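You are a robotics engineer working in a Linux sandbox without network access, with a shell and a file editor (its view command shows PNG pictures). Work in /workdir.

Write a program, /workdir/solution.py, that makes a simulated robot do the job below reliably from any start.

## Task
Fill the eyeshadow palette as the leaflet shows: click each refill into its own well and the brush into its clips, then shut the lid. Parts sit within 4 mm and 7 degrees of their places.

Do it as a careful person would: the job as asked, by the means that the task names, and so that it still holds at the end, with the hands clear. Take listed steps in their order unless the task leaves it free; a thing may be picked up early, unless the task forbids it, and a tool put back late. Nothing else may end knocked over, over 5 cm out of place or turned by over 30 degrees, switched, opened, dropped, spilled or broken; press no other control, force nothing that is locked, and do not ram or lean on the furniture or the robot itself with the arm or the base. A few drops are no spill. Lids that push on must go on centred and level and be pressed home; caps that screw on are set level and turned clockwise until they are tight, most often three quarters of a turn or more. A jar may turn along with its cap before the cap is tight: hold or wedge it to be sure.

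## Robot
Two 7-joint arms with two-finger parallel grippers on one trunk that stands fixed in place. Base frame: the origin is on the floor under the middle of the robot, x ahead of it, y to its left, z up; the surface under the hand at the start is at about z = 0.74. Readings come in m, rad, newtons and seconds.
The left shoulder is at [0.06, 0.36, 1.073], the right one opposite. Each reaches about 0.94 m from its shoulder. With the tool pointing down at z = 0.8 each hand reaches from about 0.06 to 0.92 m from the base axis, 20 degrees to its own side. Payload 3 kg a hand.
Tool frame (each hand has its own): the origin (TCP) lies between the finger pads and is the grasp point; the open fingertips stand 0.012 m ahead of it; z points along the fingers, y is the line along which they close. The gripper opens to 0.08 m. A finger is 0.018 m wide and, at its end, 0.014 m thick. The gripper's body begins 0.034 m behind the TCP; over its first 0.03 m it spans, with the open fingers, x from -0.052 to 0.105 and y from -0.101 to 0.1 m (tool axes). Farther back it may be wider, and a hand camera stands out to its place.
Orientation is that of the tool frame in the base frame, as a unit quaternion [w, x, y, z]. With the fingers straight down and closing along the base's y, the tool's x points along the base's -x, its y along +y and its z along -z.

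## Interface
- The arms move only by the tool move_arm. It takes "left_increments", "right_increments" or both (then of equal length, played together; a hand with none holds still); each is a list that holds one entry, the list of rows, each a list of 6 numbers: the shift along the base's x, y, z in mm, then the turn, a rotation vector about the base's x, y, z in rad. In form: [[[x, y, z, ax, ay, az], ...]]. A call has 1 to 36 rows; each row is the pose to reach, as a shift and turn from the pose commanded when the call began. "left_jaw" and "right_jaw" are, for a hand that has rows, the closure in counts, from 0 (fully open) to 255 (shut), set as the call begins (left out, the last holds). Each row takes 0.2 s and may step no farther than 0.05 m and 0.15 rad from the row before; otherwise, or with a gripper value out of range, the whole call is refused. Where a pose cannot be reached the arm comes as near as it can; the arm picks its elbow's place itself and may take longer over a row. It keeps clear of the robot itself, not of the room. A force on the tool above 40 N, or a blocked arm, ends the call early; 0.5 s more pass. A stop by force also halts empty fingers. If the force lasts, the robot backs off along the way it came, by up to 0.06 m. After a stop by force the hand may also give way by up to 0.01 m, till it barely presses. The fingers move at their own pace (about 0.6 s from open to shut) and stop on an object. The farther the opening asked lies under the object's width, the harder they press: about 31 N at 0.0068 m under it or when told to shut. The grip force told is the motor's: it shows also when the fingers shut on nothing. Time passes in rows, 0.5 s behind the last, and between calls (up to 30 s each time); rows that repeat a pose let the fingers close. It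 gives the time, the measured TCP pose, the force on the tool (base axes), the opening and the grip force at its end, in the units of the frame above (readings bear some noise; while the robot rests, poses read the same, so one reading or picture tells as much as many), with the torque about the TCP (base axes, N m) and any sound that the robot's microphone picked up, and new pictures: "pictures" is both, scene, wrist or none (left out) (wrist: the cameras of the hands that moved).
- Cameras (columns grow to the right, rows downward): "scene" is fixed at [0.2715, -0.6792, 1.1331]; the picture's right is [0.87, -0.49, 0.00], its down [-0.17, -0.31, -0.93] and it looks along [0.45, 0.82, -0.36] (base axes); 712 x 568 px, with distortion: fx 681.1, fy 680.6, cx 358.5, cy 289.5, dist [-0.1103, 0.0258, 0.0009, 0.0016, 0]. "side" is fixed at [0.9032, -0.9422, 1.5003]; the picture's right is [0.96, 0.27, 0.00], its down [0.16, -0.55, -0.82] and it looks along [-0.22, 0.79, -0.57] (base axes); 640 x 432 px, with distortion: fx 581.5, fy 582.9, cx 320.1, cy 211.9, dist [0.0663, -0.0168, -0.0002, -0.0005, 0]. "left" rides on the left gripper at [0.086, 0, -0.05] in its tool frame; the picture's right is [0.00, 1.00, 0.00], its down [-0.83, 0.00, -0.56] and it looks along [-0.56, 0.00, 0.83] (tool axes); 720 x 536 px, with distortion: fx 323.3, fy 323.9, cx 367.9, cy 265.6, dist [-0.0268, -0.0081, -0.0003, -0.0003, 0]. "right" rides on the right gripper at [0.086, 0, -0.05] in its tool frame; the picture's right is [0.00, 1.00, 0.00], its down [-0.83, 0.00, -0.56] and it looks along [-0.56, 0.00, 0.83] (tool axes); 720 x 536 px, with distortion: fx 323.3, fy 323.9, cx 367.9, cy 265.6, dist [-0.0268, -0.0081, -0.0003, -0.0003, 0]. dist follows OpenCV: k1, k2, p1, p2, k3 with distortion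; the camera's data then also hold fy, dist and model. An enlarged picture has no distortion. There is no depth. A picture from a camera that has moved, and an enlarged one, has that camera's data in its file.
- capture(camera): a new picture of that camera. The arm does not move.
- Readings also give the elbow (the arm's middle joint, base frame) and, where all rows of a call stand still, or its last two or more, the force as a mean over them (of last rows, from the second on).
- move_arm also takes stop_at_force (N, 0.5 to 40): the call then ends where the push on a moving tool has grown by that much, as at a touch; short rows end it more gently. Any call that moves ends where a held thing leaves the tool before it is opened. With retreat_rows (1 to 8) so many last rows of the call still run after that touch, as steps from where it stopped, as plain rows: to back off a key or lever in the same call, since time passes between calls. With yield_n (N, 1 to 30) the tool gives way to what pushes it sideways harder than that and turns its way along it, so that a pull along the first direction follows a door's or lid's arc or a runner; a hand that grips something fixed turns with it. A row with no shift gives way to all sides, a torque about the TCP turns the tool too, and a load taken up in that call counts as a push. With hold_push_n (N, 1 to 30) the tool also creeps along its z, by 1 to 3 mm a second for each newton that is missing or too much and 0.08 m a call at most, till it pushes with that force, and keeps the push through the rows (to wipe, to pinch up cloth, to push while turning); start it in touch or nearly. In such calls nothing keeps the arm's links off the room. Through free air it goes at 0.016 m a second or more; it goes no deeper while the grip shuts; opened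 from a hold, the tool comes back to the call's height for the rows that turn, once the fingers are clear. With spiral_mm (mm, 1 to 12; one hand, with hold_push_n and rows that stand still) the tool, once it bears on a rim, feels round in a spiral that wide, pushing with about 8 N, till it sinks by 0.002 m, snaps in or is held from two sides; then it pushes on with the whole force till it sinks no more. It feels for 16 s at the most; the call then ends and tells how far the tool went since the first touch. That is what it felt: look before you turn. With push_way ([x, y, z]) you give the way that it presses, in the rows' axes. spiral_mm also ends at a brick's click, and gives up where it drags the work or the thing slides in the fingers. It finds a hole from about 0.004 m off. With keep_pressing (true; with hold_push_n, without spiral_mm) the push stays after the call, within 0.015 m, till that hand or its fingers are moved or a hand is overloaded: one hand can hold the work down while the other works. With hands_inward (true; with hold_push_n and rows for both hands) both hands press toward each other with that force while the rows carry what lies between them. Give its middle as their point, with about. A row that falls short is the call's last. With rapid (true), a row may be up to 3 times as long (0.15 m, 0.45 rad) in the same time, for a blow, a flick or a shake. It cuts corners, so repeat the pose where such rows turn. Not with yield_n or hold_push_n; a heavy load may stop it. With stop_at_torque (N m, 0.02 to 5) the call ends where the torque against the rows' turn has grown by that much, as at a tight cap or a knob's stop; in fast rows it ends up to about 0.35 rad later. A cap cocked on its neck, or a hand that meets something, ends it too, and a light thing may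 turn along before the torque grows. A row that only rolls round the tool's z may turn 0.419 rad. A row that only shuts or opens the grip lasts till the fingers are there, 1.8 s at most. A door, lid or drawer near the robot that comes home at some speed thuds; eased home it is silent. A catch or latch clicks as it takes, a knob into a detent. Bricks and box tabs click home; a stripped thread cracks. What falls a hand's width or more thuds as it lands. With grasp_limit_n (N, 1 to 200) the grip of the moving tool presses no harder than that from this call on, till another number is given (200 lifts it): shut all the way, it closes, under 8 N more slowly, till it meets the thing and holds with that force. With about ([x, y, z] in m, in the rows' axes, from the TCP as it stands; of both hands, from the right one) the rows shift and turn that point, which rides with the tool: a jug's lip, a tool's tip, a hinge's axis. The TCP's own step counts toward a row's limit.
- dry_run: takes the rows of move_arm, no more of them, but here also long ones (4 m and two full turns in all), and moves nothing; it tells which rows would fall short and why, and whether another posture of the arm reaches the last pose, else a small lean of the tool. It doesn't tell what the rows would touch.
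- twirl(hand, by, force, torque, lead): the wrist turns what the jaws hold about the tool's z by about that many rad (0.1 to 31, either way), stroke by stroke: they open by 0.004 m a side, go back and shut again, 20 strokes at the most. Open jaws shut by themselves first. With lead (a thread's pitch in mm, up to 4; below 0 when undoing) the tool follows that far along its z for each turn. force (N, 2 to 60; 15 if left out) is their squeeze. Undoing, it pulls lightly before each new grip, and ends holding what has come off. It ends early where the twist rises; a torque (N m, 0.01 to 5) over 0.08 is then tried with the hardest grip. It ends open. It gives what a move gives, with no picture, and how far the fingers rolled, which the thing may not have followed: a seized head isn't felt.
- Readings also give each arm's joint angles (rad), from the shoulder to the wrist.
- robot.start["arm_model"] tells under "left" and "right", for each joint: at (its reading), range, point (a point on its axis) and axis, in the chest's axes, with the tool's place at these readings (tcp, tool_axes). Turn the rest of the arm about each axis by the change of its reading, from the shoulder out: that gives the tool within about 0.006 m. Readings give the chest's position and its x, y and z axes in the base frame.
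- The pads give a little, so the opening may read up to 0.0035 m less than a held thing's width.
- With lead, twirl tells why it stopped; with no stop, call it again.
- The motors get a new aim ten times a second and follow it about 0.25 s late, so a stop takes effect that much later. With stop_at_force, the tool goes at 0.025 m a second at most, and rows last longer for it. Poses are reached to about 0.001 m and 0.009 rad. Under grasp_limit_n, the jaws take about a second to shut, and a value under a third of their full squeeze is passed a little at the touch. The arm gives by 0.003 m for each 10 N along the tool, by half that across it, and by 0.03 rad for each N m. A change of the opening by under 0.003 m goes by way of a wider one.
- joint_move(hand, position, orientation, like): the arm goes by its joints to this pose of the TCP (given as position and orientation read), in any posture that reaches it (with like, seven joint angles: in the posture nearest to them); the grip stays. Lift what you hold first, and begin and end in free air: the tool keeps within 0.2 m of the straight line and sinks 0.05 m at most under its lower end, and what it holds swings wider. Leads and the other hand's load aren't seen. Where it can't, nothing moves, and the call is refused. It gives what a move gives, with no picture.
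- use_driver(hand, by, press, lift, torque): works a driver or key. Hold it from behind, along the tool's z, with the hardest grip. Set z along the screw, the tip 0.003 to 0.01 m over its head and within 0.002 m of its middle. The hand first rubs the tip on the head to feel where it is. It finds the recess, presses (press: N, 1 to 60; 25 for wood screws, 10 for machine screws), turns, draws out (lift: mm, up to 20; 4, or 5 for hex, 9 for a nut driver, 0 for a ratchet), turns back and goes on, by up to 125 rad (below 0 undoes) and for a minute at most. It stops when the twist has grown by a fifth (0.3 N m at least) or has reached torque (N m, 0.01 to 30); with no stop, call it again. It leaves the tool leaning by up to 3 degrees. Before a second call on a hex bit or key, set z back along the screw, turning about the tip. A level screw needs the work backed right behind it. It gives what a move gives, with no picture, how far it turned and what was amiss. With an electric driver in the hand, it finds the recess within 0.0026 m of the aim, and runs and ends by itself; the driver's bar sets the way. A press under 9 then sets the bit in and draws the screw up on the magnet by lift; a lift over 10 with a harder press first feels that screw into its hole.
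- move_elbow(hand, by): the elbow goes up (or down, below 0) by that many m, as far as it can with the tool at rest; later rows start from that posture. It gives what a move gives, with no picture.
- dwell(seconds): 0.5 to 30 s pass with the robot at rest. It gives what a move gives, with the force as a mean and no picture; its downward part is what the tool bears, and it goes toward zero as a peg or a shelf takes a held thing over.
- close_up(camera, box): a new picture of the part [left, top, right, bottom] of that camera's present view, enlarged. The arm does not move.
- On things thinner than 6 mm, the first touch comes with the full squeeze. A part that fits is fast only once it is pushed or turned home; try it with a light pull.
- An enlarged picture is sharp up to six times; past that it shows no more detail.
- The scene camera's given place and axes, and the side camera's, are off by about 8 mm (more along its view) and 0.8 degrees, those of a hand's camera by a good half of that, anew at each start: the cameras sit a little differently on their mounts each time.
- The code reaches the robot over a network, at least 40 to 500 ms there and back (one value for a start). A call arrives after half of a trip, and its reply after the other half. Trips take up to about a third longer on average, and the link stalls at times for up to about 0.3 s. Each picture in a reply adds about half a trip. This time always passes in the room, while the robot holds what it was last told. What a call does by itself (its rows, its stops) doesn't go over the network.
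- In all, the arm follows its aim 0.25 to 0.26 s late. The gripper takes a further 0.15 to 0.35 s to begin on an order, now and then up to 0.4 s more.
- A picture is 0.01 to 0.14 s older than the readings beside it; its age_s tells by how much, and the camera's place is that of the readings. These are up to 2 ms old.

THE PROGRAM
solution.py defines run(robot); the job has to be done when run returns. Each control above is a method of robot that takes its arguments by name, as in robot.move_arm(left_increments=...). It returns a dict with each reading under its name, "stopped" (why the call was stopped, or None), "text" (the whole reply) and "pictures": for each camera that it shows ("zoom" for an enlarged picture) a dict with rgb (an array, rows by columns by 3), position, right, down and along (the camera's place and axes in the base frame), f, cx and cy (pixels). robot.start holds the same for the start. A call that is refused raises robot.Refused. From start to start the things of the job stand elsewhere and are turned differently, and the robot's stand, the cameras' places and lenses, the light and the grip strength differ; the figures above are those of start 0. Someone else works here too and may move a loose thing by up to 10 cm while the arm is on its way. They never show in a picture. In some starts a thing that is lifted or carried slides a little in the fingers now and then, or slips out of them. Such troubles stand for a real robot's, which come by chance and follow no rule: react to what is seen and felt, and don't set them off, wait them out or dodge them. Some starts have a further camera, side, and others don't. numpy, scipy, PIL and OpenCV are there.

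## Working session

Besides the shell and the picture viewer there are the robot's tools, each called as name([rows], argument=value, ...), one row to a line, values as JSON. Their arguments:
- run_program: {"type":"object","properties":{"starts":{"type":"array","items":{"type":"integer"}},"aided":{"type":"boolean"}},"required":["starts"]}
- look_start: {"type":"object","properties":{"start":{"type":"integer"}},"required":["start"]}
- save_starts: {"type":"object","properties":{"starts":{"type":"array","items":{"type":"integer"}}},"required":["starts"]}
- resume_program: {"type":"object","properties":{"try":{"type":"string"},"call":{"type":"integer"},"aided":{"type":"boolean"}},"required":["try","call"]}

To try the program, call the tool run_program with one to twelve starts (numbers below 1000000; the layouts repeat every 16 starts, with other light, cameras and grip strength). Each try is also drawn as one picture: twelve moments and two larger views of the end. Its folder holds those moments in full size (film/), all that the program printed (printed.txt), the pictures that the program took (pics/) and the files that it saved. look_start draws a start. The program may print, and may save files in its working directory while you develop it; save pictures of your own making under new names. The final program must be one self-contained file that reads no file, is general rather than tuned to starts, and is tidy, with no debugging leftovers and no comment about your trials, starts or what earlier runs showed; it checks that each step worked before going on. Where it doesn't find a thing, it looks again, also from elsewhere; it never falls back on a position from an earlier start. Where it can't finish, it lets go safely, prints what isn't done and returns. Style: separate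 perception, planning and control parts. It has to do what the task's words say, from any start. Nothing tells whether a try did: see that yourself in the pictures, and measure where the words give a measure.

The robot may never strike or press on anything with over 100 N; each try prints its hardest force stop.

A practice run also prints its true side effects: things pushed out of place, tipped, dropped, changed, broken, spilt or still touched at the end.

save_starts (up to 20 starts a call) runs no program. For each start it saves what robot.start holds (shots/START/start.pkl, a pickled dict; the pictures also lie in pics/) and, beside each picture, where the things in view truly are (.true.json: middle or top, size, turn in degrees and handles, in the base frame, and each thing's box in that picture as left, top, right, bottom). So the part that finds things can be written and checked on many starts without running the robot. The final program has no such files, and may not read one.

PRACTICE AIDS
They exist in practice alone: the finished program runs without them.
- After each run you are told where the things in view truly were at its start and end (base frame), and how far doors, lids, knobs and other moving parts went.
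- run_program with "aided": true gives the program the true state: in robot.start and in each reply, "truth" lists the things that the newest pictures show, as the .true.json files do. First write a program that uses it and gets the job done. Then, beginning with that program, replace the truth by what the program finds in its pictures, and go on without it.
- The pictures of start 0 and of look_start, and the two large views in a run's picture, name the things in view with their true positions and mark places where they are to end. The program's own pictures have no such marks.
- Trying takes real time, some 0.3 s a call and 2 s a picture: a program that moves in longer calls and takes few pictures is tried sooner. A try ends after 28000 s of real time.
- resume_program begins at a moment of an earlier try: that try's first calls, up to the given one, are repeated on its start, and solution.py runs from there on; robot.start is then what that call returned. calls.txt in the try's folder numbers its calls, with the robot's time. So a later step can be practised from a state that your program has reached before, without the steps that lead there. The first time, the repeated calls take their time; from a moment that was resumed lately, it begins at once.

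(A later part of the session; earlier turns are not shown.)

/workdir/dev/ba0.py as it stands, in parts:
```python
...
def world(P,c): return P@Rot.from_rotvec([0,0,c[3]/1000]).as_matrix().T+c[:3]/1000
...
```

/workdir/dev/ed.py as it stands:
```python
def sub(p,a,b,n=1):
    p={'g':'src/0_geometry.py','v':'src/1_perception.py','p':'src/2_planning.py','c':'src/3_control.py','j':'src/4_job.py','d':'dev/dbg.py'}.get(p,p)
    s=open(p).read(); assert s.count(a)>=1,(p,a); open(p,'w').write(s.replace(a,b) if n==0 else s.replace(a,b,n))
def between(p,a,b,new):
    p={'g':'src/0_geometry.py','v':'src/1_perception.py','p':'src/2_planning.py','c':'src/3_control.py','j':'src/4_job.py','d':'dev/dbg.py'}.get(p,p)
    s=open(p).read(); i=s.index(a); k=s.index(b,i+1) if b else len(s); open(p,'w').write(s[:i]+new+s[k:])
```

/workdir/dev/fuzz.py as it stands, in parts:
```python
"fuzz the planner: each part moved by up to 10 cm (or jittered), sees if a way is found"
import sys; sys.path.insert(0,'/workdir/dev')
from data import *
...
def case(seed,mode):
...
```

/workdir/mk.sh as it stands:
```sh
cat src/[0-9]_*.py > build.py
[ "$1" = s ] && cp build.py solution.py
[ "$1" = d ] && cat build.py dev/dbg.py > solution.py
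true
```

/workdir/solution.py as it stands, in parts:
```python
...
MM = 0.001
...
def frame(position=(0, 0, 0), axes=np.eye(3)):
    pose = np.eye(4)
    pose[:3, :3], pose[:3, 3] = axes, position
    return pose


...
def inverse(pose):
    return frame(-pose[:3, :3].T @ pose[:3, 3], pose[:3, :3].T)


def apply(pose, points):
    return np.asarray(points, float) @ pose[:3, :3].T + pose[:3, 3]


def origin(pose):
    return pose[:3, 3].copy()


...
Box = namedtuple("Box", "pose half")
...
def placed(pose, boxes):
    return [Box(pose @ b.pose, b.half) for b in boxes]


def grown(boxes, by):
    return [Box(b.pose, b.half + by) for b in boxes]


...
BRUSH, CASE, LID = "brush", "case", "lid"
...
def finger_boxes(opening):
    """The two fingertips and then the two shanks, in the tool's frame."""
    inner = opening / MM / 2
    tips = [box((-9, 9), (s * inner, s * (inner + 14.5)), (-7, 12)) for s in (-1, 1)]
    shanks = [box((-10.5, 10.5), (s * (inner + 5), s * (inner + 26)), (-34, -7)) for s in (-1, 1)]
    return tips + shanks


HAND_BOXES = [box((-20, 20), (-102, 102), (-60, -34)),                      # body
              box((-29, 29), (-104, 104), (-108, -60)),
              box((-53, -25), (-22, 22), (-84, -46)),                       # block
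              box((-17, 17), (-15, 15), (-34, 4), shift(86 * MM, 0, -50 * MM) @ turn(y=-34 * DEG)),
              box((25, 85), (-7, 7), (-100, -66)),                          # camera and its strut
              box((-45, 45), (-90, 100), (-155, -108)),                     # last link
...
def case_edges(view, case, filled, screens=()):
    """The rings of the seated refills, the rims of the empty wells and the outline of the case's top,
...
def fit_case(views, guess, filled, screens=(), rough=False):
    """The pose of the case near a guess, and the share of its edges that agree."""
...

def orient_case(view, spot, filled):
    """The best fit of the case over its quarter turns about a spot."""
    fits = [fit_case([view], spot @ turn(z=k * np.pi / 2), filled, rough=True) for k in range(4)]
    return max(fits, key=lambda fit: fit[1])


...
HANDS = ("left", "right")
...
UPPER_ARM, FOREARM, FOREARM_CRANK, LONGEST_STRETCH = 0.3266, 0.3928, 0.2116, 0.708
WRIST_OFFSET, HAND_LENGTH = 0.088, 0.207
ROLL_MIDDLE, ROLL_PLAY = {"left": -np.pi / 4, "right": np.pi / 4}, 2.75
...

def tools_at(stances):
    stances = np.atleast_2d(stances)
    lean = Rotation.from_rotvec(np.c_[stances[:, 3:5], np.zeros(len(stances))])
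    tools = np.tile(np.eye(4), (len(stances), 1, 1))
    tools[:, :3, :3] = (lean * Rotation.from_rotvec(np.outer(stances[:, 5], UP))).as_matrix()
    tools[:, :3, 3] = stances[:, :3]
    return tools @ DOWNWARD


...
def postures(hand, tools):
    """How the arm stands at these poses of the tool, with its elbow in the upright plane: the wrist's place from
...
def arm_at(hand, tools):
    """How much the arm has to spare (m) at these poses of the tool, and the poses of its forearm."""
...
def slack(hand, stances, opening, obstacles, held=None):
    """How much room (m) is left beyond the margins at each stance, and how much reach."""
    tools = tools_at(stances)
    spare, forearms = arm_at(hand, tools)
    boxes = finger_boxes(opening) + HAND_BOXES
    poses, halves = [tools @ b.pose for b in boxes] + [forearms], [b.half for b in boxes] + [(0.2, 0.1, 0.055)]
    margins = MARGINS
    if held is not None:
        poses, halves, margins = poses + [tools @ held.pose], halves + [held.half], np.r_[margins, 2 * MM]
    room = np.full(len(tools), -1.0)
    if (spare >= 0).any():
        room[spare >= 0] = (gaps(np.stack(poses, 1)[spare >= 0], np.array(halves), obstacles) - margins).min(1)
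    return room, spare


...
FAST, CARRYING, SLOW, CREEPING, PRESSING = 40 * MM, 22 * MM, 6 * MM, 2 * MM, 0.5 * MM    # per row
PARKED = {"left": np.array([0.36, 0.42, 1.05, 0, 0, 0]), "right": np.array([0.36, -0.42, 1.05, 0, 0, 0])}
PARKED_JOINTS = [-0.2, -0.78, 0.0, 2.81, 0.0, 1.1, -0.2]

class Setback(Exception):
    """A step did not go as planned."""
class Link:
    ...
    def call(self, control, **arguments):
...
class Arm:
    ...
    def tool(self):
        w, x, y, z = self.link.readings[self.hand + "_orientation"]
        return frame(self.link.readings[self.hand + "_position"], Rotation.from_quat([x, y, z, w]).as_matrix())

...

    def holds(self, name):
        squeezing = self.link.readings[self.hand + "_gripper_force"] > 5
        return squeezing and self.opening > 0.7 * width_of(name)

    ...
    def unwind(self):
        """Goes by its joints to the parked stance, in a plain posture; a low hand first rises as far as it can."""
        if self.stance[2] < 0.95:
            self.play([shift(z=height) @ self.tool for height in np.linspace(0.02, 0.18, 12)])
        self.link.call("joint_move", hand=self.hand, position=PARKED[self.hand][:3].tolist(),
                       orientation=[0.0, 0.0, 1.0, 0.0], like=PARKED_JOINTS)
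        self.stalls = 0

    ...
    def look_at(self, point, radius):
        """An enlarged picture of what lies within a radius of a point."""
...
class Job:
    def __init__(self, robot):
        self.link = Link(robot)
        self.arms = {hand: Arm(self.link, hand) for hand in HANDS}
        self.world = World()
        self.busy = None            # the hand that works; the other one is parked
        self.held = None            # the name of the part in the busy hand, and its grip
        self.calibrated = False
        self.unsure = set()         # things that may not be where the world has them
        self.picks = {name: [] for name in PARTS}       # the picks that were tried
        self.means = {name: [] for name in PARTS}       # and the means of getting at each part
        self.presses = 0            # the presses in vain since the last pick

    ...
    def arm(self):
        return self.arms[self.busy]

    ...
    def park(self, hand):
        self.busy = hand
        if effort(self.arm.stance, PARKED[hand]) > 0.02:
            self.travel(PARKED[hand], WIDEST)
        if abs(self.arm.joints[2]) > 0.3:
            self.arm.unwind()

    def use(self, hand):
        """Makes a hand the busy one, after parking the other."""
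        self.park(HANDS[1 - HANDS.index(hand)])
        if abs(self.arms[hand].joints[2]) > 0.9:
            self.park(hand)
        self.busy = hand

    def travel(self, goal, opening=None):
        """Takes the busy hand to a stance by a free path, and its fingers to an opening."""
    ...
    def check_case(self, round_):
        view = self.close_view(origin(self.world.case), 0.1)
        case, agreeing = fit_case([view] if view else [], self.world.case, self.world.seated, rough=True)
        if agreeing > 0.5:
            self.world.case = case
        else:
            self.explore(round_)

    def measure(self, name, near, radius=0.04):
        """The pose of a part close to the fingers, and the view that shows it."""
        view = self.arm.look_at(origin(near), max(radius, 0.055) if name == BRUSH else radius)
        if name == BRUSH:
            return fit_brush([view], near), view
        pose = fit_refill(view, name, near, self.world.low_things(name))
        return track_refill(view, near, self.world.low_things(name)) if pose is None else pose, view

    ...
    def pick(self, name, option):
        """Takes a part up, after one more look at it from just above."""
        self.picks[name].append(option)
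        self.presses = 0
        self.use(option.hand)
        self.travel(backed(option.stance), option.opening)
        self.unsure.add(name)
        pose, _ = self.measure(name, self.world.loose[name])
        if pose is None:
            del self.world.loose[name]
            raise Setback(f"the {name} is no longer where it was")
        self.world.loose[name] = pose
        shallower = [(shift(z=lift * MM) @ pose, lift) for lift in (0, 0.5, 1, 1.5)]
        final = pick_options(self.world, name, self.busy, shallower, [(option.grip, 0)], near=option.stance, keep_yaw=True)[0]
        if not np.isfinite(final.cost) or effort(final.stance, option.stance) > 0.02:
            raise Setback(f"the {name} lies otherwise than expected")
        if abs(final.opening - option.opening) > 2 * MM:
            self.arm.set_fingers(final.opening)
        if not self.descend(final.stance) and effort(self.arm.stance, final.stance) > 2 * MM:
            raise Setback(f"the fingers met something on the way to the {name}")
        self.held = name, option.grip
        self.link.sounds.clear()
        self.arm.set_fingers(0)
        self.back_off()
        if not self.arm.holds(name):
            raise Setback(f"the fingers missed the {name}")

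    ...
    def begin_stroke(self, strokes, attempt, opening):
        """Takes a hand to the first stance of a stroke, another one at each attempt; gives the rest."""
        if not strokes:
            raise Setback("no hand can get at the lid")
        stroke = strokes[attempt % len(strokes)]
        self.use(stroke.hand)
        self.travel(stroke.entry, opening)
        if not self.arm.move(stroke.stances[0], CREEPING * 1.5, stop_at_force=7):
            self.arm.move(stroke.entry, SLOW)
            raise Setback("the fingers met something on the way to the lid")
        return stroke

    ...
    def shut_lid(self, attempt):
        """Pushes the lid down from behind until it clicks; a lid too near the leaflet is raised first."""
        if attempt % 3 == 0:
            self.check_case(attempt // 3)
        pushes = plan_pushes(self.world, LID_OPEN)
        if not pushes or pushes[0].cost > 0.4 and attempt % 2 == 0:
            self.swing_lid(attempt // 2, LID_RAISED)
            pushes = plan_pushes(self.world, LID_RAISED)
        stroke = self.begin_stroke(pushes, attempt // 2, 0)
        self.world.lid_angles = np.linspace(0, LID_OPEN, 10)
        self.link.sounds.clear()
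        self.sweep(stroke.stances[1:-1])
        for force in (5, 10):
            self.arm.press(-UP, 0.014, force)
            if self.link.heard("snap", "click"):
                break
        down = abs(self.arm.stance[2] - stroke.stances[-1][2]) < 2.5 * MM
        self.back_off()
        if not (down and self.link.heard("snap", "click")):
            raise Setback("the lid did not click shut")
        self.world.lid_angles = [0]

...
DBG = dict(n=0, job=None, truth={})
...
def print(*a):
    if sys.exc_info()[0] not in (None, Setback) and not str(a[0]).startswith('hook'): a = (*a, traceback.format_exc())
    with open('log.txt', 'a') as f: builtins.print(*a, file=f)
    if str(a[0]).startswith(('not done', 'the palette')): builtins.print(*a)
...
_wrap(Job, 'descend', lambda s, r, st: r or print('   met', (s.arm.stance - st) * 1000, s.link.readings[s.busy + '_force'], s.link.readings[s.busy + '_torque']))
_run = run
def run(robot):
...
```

```bash
cd /workdir && python3 - <<'E'
import sys; sys.path.insert(0,'/workdir/dev')
from ed import *
sub('c','''PARKED = {"left": np.array([0.36, 0.42, 1.05, 0, 0, 0]), "right": np.array([0.36, -0.42, 1.05, 0, 0, 0])}
PARKED_JOINTS = [-0.2, -0.78, 0.0, 2.81, 0.0, 1.1, -0.2]''','''PARKED = {"left": np.array([0.38, 0.40, 1.08, -0.15, -0.2, -0.9]),       # with the camera on the table's middle
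          "right": np.array([0.38, -0.40, 1.08, 0.15, -0.2, 0.9])}
PARKED_JOINTS = [-0.2, -0.78, 0.0, 2.81, 0.0, 1.0, -0.9]''')
sub('c','''        self.link.call("joint_move", hand=self.hand, position=PARKED[self.hand][:3].tolist(),
                       orientation=[0.0, 0.0, 1.0, 0.0], like=PARKED_JOINTS)''','''        x, y, z, w = Rotation.from_matrix(tools_at(PARKED[self.hand])[0, :3, :3]).as_quat().tolist()
        self.link.call("joint_move", hand=self.hand, position=PARKED[self.hand][:3].tolist(),
                       orientation=[w, x, y, z], like=PARKED_JOINTS)''')
sub('c','''    def holds(self, name):''','''    def boxes(self):
        """The fingers, the hand and the forearm."""
        forearm = Box(arm_at(self.hand, self.tool[None])[1][0], FOREARM_HALF)
        return placed(self.tool, finger_boxes(self.opening) + HAND_BOXES) + [forearm]

    def holds(self, name):''')
sub('p','[(0.2, 0.1, 0.055)]','[FOREARM_HALF]')
sub('p','WRIST_OFFSET, HAND_LENGTH = 0.088, 0.207','WRIST_OFFSET, HAND_LENGTH, FOREARM_HALF = 0.088, 0.207, np.array([0.2, 0.1, 0.055])')
sub('v','''def orient_case(''','''def case_has_moved(view, case, filled, screens):
    """Whether a view shows the place of the case well enough, and not the case."""
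    shown = sum(len(edges.points) for edges in case_edges(view, case, filled, screens))
    return shown > 40 and fit_case([view], case, filled, screens)[1] < 0.3


def orient_case(''')
sub('j','''    def measure(self, name''','''    def watch_case(self, errand):
        """The parked hand looks whether the case has been moved; it may raise one alarm for each errand."""
        view = self.arms[other_hand(self.busy)].look_at(origin(self.world.case), 0.09)
        screens = grown(self.arm.boxes(), 5 * MM)
        if errand not in self.alarms and case_has_moved(view, self.world.case, self.world.seated, screens):
            self.alarms.add(errand)
            self.unsure.add(CASE)
            raise Setback("the case is no longer where it was")

    def measure(self, name''')
sub('j','self.park(HANDS[1 - HANDS.index(hand)])','self.park(other_hand(hand))')
sub('p','''def tools_at(stances):''','''def other_hand(hand):
    return HANDS[1 - HANDS.index(hand)]


def tools_at(stances):''')
sub('j','''        self.presses = 0            # the presses''','''        self.alarms = set()         # the errands on which the case was seen to have moved
        self.presses = 0            # the presses''')
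sub('j','''        self.unsure.add(name)
        pose, _ = self.measure(name, self.world.loose[name])
''','''        self.unsure.add(name)
        self.watch_case(name)
        pose, _ = self.measure(name, self.world.loose[name])
''')
sub('j','''        self.travel(stroke.entry, opening)
''','''        self.travel(stroke.entry, opening)
        self.watch_case(LID)
''')
sub('j','''        if attempt % 3 == 0:
            self.check_case(attempt // 3)
''','''        self.check_case(attempt)
''')
sub('j','''        if agreeing > 0.5:
            self.world.case = case
        else:''','''        if agreeing > 0.5:
            self.world.case = case
            self.unsure.discard(CASE)
        else:''')
sub('d','''_run = run''','''_chm = case_has_moved
def case_has_moved(view, case, filled, screens):
    r = _chm(view, case, filled, screens)
    print('  watch', DBG['n'], sum(len(e.points) for e in case_edges(view, case, filled, screens)), round(fit_case([view], case, filled, screens)[1], 2), r)
    return r
_run = run''')
E
sh mk.sh d; python3 -c "
import solution as S,numpy as np
for h in S.HANDS:
    T=S.tools_at(S.PARKED[h]); print(S.postures(h,T)); 
    C=T[0]@S.frame(S.EYE,np.array([[0,1,0],[-.83,0,-.56],[-.56,0,.83]]).T)
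    for c in ((.565,.13),(.63,.2),(.66,-.056),(.71,.015),(.57,-.05)):
        p=S.apply(S.inverse(C),[*c,.754]); print(c,np.degrees(np.arctan(p[:2]/p[2])),p[2])
"
```

```text
Posture(wrist=array([[0.2 , 0.04, 0.2 ]]), to_elbow=array([[-0.96, -0.21,  0.19]]), twist=array([0.12]), roll=array([-1.22]), stretch=array([0.28]))
(0.565, 0.13) [-4.77  2.3 ] 0.5494145216189792
(0.63, 0.2) [5.1  0.89] 0.5432197675518502
(0.66, -0.056) [-7.21 12.99] 0.699439189890034
(0.71, 0.015) [-0.43 11.66] 0.6852090760090676
(0.57, -0.05) [-13.36  10.72] 0.6512270310070093
Posture(wrist=array([[ 0.2 , -0.04,  0.2 ]]), to_elbow=array([[-0.96,  0.21,  0.19]]), twist=array([0.12]), roll=array([1.22]), stretch=array([0.28]))
(0.565, 0.13) [16.76 13.44] 0.6928738236061142
(0.63, 0.2) [14.81 16.7 ] 0.7639263859935963
(0.66, -0.056) [1.65 8.87] 0.637641336726345
(0.71, 0.015) [ 1.96 12.68] 0.7017620723921985
(0.57, -0.05) [8.78 6.52] 0.5960503763965728
```

```bash
cd /workdir; ls; wc -l src/*.py; cat src/4_job.py
```

```text
build.py
dev
mk.sh
pics
runs
shots
solution.py
src
start0
   203 src/0_geometry.py
   701 src/1_perception.py
   650 src/2_planning.py
   160 src/3_control.py
   488 src/4_job.py
  2202 total


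# ======================================================================================
# The job.
# ======================================================================================

SURVEYS = [{"left": [(0.55, 0.27, 1.12, 0, 0.2, 0), (0.66, 0.33, 1.08, 0, -0.05, 0)],
            "right": [(0.55, -0.17, 1.12, 0, 0.2, 0), (0.66, -0.22, 1.08, 0, -0.05, 0)]},
           {"left": [(0.66, 0.42, 1.06, 0.15, 0.1, -0.8), (0.62, 0.1, 1.06, 0, 0.35, -0.3)],
            "right": [(0.66, -0.35, 1.06, -0.15, 0.1, 0.8), (0.68, -0.05, 1.06, 0, 0.1, 0.2)]}]
ATTEMPTS = 14
TROUBLES = (Setback, ValueError, ArithmeticError, cv2.error)        # a fit or a plan may also fail numerically


class Job:
    def __init__(self, robot):
        self.link = Link(robot)
        self.arms = {hand: Arm(self.link, hand) for hand in HANDS}
        self.world = World()
        self.busy = None            # the hand that works; the other one is parked
        self.held = None            # the name of the part in the busy hand, and its grip
        self.calibrated = False
        self.unsure = set()         # things that may not be where the world has them
        self.picks = {name: [] for name in PARTS}       # the picks that were tried
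        self.means = {name: [] for name in PARTS}       # and the means of getting at each part
        self.alarms = set()         # the errands on which the case was seen to have moved
        self.presses = 0            # the presses in vain since the last pick

    @property
    def arm(self):
        return self.arms[self.busy]

    def stances(self):
        return {hand: arm.stance for hand, arm in self.arms.items()}

    # ---- getting about ---------------------------------------------------------------

    def park(self, hand):
        self.busy = hand
        if effort(self.arm.stance, PARKED[hand]) > 0.02:
            self.travel(PARKED[hand], WIDEST)
        if abs(self.arm.joints[2]) > 0.3:
            self.arm.unwind()

    def use(self, hand):
        """Makes a hand the busy one, after parking the other."""
        self.park(other_hand(hand))
        if abs(self.arms[hand].joints[2]) > 0.9:
            self.park(hand)
        self.busy = hand

    def travel(self, goal, opening=None):
        """Takes the busy hand to a stance by a free path, and its fingers to an opening."""
        name, grip = self.held or (None, None)
        held = Box(grip, part_box(name).half) if name else None
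        obstacles = self.world.obstacles(name)
        if opening is not None and slack(self.busy, self.arm.stance, opening, obstacles)[0][0] < 0:
            self.arm.move(backed(self.arm.stance, 0.02), SLOW)
        path = plan_path(self.busy, self.arm.stance, goal, max(self.arm.opening, opening or 0), obstacles, held)
        if path is None:
            raise Setback(f"no free path for the {self.busy} hand")
        for stance in path:
            self.arm.move(stance, CARRYING if name else FAST, opening)
            if name and not self.arm.holds(name):
                raise Setback(f"the {name} slipped out of the fingers")
        if opening is not None and abs(self.arm.opening - opening) > 2 * MM:
            self.arm.set_fingers(opening)

    def descend(self, stance):
        """The last stretch to a stance; tells whether nothing was felt in the way."""
        self.arm.move(backed(stance, BACK_OFF / 2), SLOW)
        return self.arm.move(stance, CREEPING * 1.5, stop_at_force=7)

    def back_off(self):
        self.arm.move(backed(self.arm.stance), SLOW)

    # ---- finding things --------------------------------------------------------------

    def survey(self, round_):
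        """Whole views of the table from both hands; from other places in every other round."""
        views = []
        for hand in sorted(HANDS, key=lambda hand: hand != self.busy):
            self.use(hand)
            for stance in SURVEYS[round_ % len(SURVEYS)][hand]:
                self.travel(np.array(stance), WIDEST)
                views.append(self.arm.look())
        return views

    def find_case(self, views):
        world = self.world
        for spot in spot_case(self.overview_of(views)):
            self.use("left" if spot[1, 3] > 0 else "right")
            self.travel(viewing_stance(self.busy, origin(spot), 0.34, 0, -0.1), WIDEST)
            case, agreeing = orient_case(self.arm.look_at(origin(spot), 0.11), spot, world.seated)
            if agreeing > 0.6:
                return case
        raise Setback("the case was not found")

    def calibrate_cameras(self):
        cases = []
        for hand in sorted(HANDS, key=lambda hand: hand != self.busy):
            self.use(hand)
            views = []
            for stance in plan_calibration(self.world, hand):
                self.travel(stance, WIDEST)
                views.append(self.arm.look_at(origin(self.world.case), 0.1))
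            case, agreeing = calibrate(views, self.world.case) if len(views) > 2 else (None, 0)
            if agreeing <= 0.6:
                raise Setback(f"the {hand} camera could not be calibrated on the case")
            cases.append(case)
        self.world.case = frame((origin(cases[0]) + origin(cases[1])) / 2, cases[1][:3, :3])
        self.world.table = self.world.case[2, 3] - CASE_HEIGHT

    def overview_of(self, views):
        leaflet = [] if self.world.leaflet is None else leaflet_boxes(self.world.leaflet)
        return Overview(views, self.world.table, grown(leaflet, 6 * MM))

    def explore(self, round_):
        """Finds the leaflet, the case, the boards and the parts, or those of them that have moved."""
        world = self.world
        self.unsure.add(CASE)
        views = self.survey(round_)
        if not self.calibrated:
            self.find_surroundings(views)
        world.case = self.find_case(views)
        if not self.calibrated:
            self.calibrate_cameras()
            self.find_surroundings(views)
            self.calibrated = True
        overview = self.overview_of(views)
        world.boards = find_boards(overview)
        self.unsure.discard(CASE)
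        spots = {name: self.spots_of(overview, name) for name in PARTS if name not in world.seated}
        for name in sorted(spots, key=lambda name: sum(spot[1, 3] for spot in spots[name][:1]), reverse=self.busy == "left"):
            known = [world.loose[name]] if name in world.loose else []
            if name in self.unsure or not any(length(origin(a) - origin(b)) < 0.015 for a in known for b in spots[name]):
                self.examine(name, spots[name] + known + [world.seat(name)] * bool(self.picks[name]), round_ > 0)

    def find_surroundings(self, views):
        overview = Overview(views, self.world.table)
        self.world.wall, self.world.leaflet = find_wall(overview), find_leaflet(overview)
        if self.world.leaflet is None:
            raise Setback("the leaflet was not found")

    @staticmethod
    def spots_of(overview, name):
        return spot_brush(overview) if name == BRUSH else spot_refill(overview, name)

    def close_view(self, point, radius, other_eye=None):
        """An enlarged picture of the surroundings of a point; None if no hand can get one."""
        hand, stance = plan_look(self.world, point, self.stances(), self.busy, other_eye)
        if hand is None:
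            return None
        self.use(hand)
        self.travel(stance, WIDEST)
        return self.arm.look_at(point, radius)

    def pose_near(self, name, spot, thorough):
        """The pose of a part that lies near a spot, from close views; None if it isn't seen."""
        radius = 0.075 if name == BRUSH else 0.045
        screens, views = self.world.low_things(name), []
        for _ in range(2 if thorough or name == BRUSH else 1):
            view = self.close_view(origin(spot), radius, origin(views[0].pose) if views else None)
            if view is None:
                break
            views.append(view)
            pose = None if name == BRUSH else fit_refill(view, name, spot, screens)
            if pose is not None:
                return pose
        if name == BRUSH:
            return fit_brush(views, spot) if views else None
        standing = (fit_standing_refill(view, name, spot, self.world.table, screens) for view in views)
        return next((pose for pose in standing if pose is not None), None)

    def examine(self, name, spots, thorough=True):
        """Looks at the spots in turn until the part is found; tells whether it was."""
        self.world.loose.pop(name, None)
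        for spot in spots:
            pose = self.pose_near(name, spot, thorough)
            if pose is not None and 2 * MM < pose[2, 3] - self.world.table < 45 * MM:
                self.world.loose[name] = pose
                self.unsure.discard(name)
                return True
        return False

    def locate(self, name, round_):
        """Makes sure where a part lies: where it was last, or else anywhere on the table."""
        if name in self.unsure and name in self.world.loose:
            self.examine(name, [self.world.loose[name]])
        if name not in self.world.loose or CASE in self.unsure:
            self.explore(round_)
        if name not in self.world.loose:
            raise Setback(f"the {name} was not found")

    def check_case(self, round_):
        view = self.close_view(origin(self.world.case), 0.1)
        case, agreeing = fit_case([view] if view else [], self.world.case, self.world.seated, rough=True)
        if agreeing > 0.5:
            self.world.case = case
            self.unsure.discard(CASE)
        else:
            self.explore(round_)

    def watch_case(self, errand):
        """The parked hand looks whether the case has been moved; it may raise one alarm for each errand."""
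        view = self.arms[other_hand(self.busy)].look_at(origin(self.world.case), 0.09)
        screens = grown(self.arm.boxes(), 5 * MM)
        if errand not in self.alarms and case_has_moved(view, self.world.case, self.world.seated, screens):
            self.alarms.add(errand)
            self.unsure.add(CASE)
            raise Setback("the case is no longer where it was")

    def measure(self, name, near, radius=0.04):
        """The pose of a part close to the fingers, and the view that shows it."""
        view = self.arm.look_at(origin(near), max(radius, 0.055) if name == BRUSH else radius)
        if name == BRUSH:
            return fit_brush([view], near), view
        pose = fit_refill(view, name, near, self.world.low_things(name))
        return track_refill(view, near, self.world.low_things(name)) if pose is None else pose, view

    # ---- moving a part ---------------------------------------------------------------

    def pick(self, name, option):
        """Takes a part up, after one more look at it from just above."""
        self.picks[name].append(option)
        self.presses = 0
        self.use(option.hand)
        self.travel(backed(option.stance), option.opening)
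        self.unsure.add(name)
        self.watch_case(name)
        pose, _ = self.measure(name, self.world.loose[name])
        if pose is None:
            del self.world.loose[name]
            raise Setback(f"the {name} is no longer where it was")
        self.world.loose[name] = pose
        shallower = [(shift(z=lift * MM) @ pose, lift) for lift in (0, 0.5, 1, 1.5)]
        final = pick_options(self.world, name, self.busy, shallower, [(option.grip, 0)], near=option.stance, keep_yaw=True)[0]
        if not np.isfinite(final.cost) or effort(final.stance, option.stance) > 0.02:
            raise Setback(f"the {name} lies otherwise than expected")
        if abs(final.opening - option.opening) > 2 * MM:
            self.arm.set_fingers(final.opening)
        if not self.descend(final.stance) and effort(self.arm.stance, final.stance) > 2 * MM:
            raise Setback(f"the fingers met something on the way to the {name}")
        self.held = name, option.grip
        self.link.sounds.clear()
        self.arm.set_fingers(0)
        self.back_off()
        if not self.arm.holds(name):
            raise Setback(f"the fingers missed the {name}")

    def let_go(self, opening):
        name, grip = self.held
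        self.world.loose[name] = self.arm.tool @ grip
        self.arm.set_fingers(max(opening, self.arm.opening + 5 * MM))
        self.held = None
        self.back_off()

    def lay_down(self, attitudes):
        name, grip = self.held
        option = rest_options(self.world, name, self.busy, [grip], attitudes, self.arm.stance)[0]
        if not np.isfinite(option.cost):
            raise Setback(f"there is no place for the {name}")
        self.travel(backed(option.stance))
        self.descend(option.stance)
        self.let_go(option.opening)

    def shove(self, name, shove):
        self.use(shove.hand)
        self.travel(backed(shove.stance), 0)
        self.unsure.add(name)
        self.descend(shove.stance)
        if shove.from_above:
            self.arm.drag(np.r_[shove.way, 0, 0, 0])
        else:
            self.arm.move(shove.stance + np.r_[shove.way, 0, 0, 0], CREEPING * 2, stop_at_force=7)
        self.world.loose[name] = shift(*(self.arm.stance - shove.stance)[:2]) @ self.world.loose[name]
        self.back_off()

    def aim_at_seat(self, name, near):
        """Measures the held part and the case in one picture; gives the way to let go, from there."""
        world = self.world
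        pose, view = self.measure(name, self.arm.tool @ self.held[1], 0.055)
        if pose is None or abs((inverse(self.arm.tool) @ pose)[1, 3]) > 3 * MM:
            raise Setback(f"the {name} is not seen between the fingers")
        self.held = name, inverse(self.arm.tool) @ pose
        case, agreeing = fit_case([view], world.case, world.seated, [Box(pose, part_box(name).half + MM)])
        if agreeing < 0.5:
            self.unsure.add(CASE)
            raise Setback("the case is no longer where it was")
        world.case = case
        option = seat_options(world, name, self.busy, [self.held[1]], np.arange(0, 5, 0.5), near=near, keep_yaw=True)[0]
        if not np.isfinite(option.cost) or effort(option.stance, near) > 0.06:
            raise Setback(f"the {name} sits too badly in the fingers")
        return option

    def set_in(self, name):
        """Carries the held part to its seat, lines it up by sight and lets it go."""
        option = seat_options(self.world, name, self.busy, [self.held[1]], near=self.arm.stance)[0]
        self.travel(option.stance + np.r_[0, 0, 0.02, 0, 0, 0])
        option = self.aim_at_seat(name, option.stance)
        self.arm.move(option.stance + np.r_[0, 0, 0.008, 0, 0, 0], SLOW)
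        for look in range(6):
            self.arm.move(option.stance, CREEPING)
            option = self.aim_at_seat(name, option.stance)
            miss = inverse(tools_at(option.stance)[0] @ option.grip) @ self.arm.tool @ option.grip
            beside = length(miss[:2, 3] * [0.3 if name == BRUSH else 1, 1])
            if beside < 0.7 * MM and abs(yaw_of(miss)) < DEG and miss[2, 3] < (1 + 0.5 * look) * MM:
                break
        self.let_go(option.opening)
        pose, _ = self.measure(name, self.world.seat(name))
        if pose is None:
            raise Setback(f"the {name} is not seen in its seat")
        self.world.loose[name] = pose
        self.unsure.discard(name)

    def click_home(self, name):
        """Presses a part that lies at its seat until it snaps; one that lies a little aside is slid in first."""
        hand, stance = plan_press(self.world, name, self.stances(), self.busy)
        if hand is None:
            raise Setback(f"no hand can press the {name}")
        self.use(hand)
        self.travel(backed(stance, 0.015), 0)
        self.unsure.add(name)
        self.presses += 1
        self.arm.move(stance, SLOW)
        slide = slide_to_seat(self.world, name)
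        if slide is not None:
            self.arm.drag(slide)
        for force in (4, 8):
            self.arm.press(-UP, 0.014, force)
            if self.link.heard("snap", "click"):
                break
        self.back_off()
        if not self.link.heard("snap", "click"):
            raise Setback(f"the {name} did not snap in")
        self.link.sounds.clear()
        del self.world.loose[name]
        self.world.seated.append(name)
        self.presses = 0

    def fetch(self, name, attempt):
        """Takes a part to its seat, or else nearer to that: out of a corner, or to where a better grip is had."""
        means, plan = choose_means(self.world, name, self.busy, self.picks[name], self.means[name])
        if plan is None:
            raise Setback(f"no hand can get at the {name}")
        self.means[name].append(means)
        if isinstance(plan, Shove):
            self.shove(name, plan)
            return
        self.swing_lid(attempt, LID_RAISED if means == "raise the lid" else LID_OPEN)
        self.pick(name, plan.pick)
        if plan.attitudes is None:
            self.set_in(name)
        else:
            self.lay_down(plan.attitudes)

    def fill(self, name, attempt):
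        """One try at getting a part from where it lies into its seat."""
        self.locate(name, attempt)
        if not lies_at_seat(self.world, name) or self.presses >= 3:
            self.fetch(name, attempt)
        if name not in self.unsure and lies_at_seat(self.world, name):
            self.click_home(name)

    # ---- the lid ---------------------------------------------------------------------

    def begin_stroke(self, strokes, attempt, opening):
        """Takes a hand to the first stance of a stroke, another one at each attempt; gives the rest."""
        if not strokes:
            raise Setback("no hand can get at the lid")
        stroke = strokes[attempt % len(strokes)]
        self.use(stroke.hand)
        self.travel(stroke.entry, opening)
        self.watch_case(LID)
        if not self.arm.move(stroke.stances[0], CREEPING * 1.5, stop_at_force=7):
            self.arm.move(stroke.entry, SLOW)
            raise Setback("the fingers met something on the way to the lid")
        return stroke

    def sweep(self, stances):
        for stretch in np.array_split(stances, len(stances) // 16 + 1):
            if self.arm.play(tools_at(stretch), stop_at_force=12):
                raise Setback("the lid does not give way")

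    def swing_lid(self, attempt, angle):
        """Open fingers go along with the lid until it is wide open; to raise it they come back pinching it."""
        if list(self.world.lid_angles) == [angle]:
            return
        stroke = self.begin_stroke(plan_swings(self.world), attempt, WALL_OPENING)
        self.world.lid_angles = np.linspace(LID_RAISED, LID_OPEN, 4)
        try:
            self.sweep(stroke.stances[1:])
            if angle == LID_RAISED:
                self.arm.set_fingers(0, grasp_limit_n=GENTLE_GRIP)
                if self.arm.opening < 0.8 * MM:
                    raise Setback("the fingers missed the lid")
            self.sweep(stroke.stances[-2::-1])
        finally:
            self.arm.set_fingers(WALL_OPENING, grasp_limit_n=FULL_GRIP)
            self.arm.move(stroke.entry, SLOW)
        self.world.lid_angles = [angle]

    def shut_lid(self, attempt):
        """Pushes the lid down from behind until it clicks; a lid too near the leaflet is raised first."""
        self.check_case(attempt)
        pushes = plan_pushes(self.world, LID_OPEN)
        if not pushes or pushes[0].cost > 0.4 and attempt % 2 == 0:
            self.swing_lid(attempt // 2, LID_RAISED)
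            pushes = plan_pushes(self.world, LID_RAISED)
        stroke = self.begin_stroke(pushes, attempt // 2, 0)
        self.world.lid_angles = np.linspace(0, LID_OPEN, 10)
        self.link.sounds.clear()
        self.sweep(stroke.stances[1:-1])
        for force in (5, 10):
            self.arm.press(-UP, 0.014, force)
            if self.link.heard("snap", "click"):
                break
        down = abs(self.arm.stance[2] - stroke.stances[-1][2]) < 2.5 * MM
        self.back_off()
        if not (down and self.link.heard("snap", "click")):
            raise Setback("the lid did not click shut")
        self.world.lid_angles = [0]

    # ---- the whole -------------------------------------------------------------------

    def recover(self):
        """After a setback the hand comes clear; what it still holds is laid down, or set down where it is."""
        if self.held and not self.arm.holds(self.held[0]):
            self.world.loose[self.held[0]] = self.arm.tool @ self.held[1]
            self.world.loose[self.held[0]][2, 3] = self.world.table + 0.01
            self.held = None
        if self.busy and self.arm.stalls > 1:
            self.arm.unwind()
        if self.busy and self.arm.stance[2] < self.world.table + 0.045:
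            self.back_off()
        if self.held:
            try:
                self.lay_down(FROM_SIDE + FROM_BACK)
            except Setback:
                self.set_down()

    def set_down(self):
        if self.held:
            self.arm.move(np.r_[self.arm.stance[:2], self.world.table, self.arm.stance[3:]], SLOW, stop_at_force=3)
            self.let_go(0)

    def persist(self, step, done):
        """Repeats a step, with the number of the attempt, until it is done."""
        troubled = False
        for attempt in range(ATTEMPTS):
            try:
                if troubled:
                    self.recover()
                troubled = False
                step(attempt)
            except TROUBLES as trouble:
                print(f"setback: {trouble}")
                troubled = True
            if done():
                return True
        return False

    def do(self):
        """Does the steps in their order; gives those that are not done."""
        world = self.world
        steps = [("finding the things", self.explore, lambda: self.calibrated)]
        steps += [(f"putting in the {name}", partial(self.fill, name), partial(world.seated.__contains__, name))
                  for name in PARTS]
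        steps += [("shutting the lid", self.shut_lid, lambda: max(world.lid_angles) == 0)]
        for index, (title, step, done) in enumerate(steps):
            if not self.persist(step, done):
                return [title for title, _, _ in steps[index:]]
            print(f"done: {title}")
        return []

    def finish(self):
        self.recover()
        self.park(self.busy)


def run(robot):
    job = Job(robot)
    left_over = job.do()
    try:
        job.finish()
    except TROUBLES as trouble:
        print(f"setback: {trouble}")
    print("not done: " + ", ".join(left_over) if left_over else "the palette is filled and shut")
```

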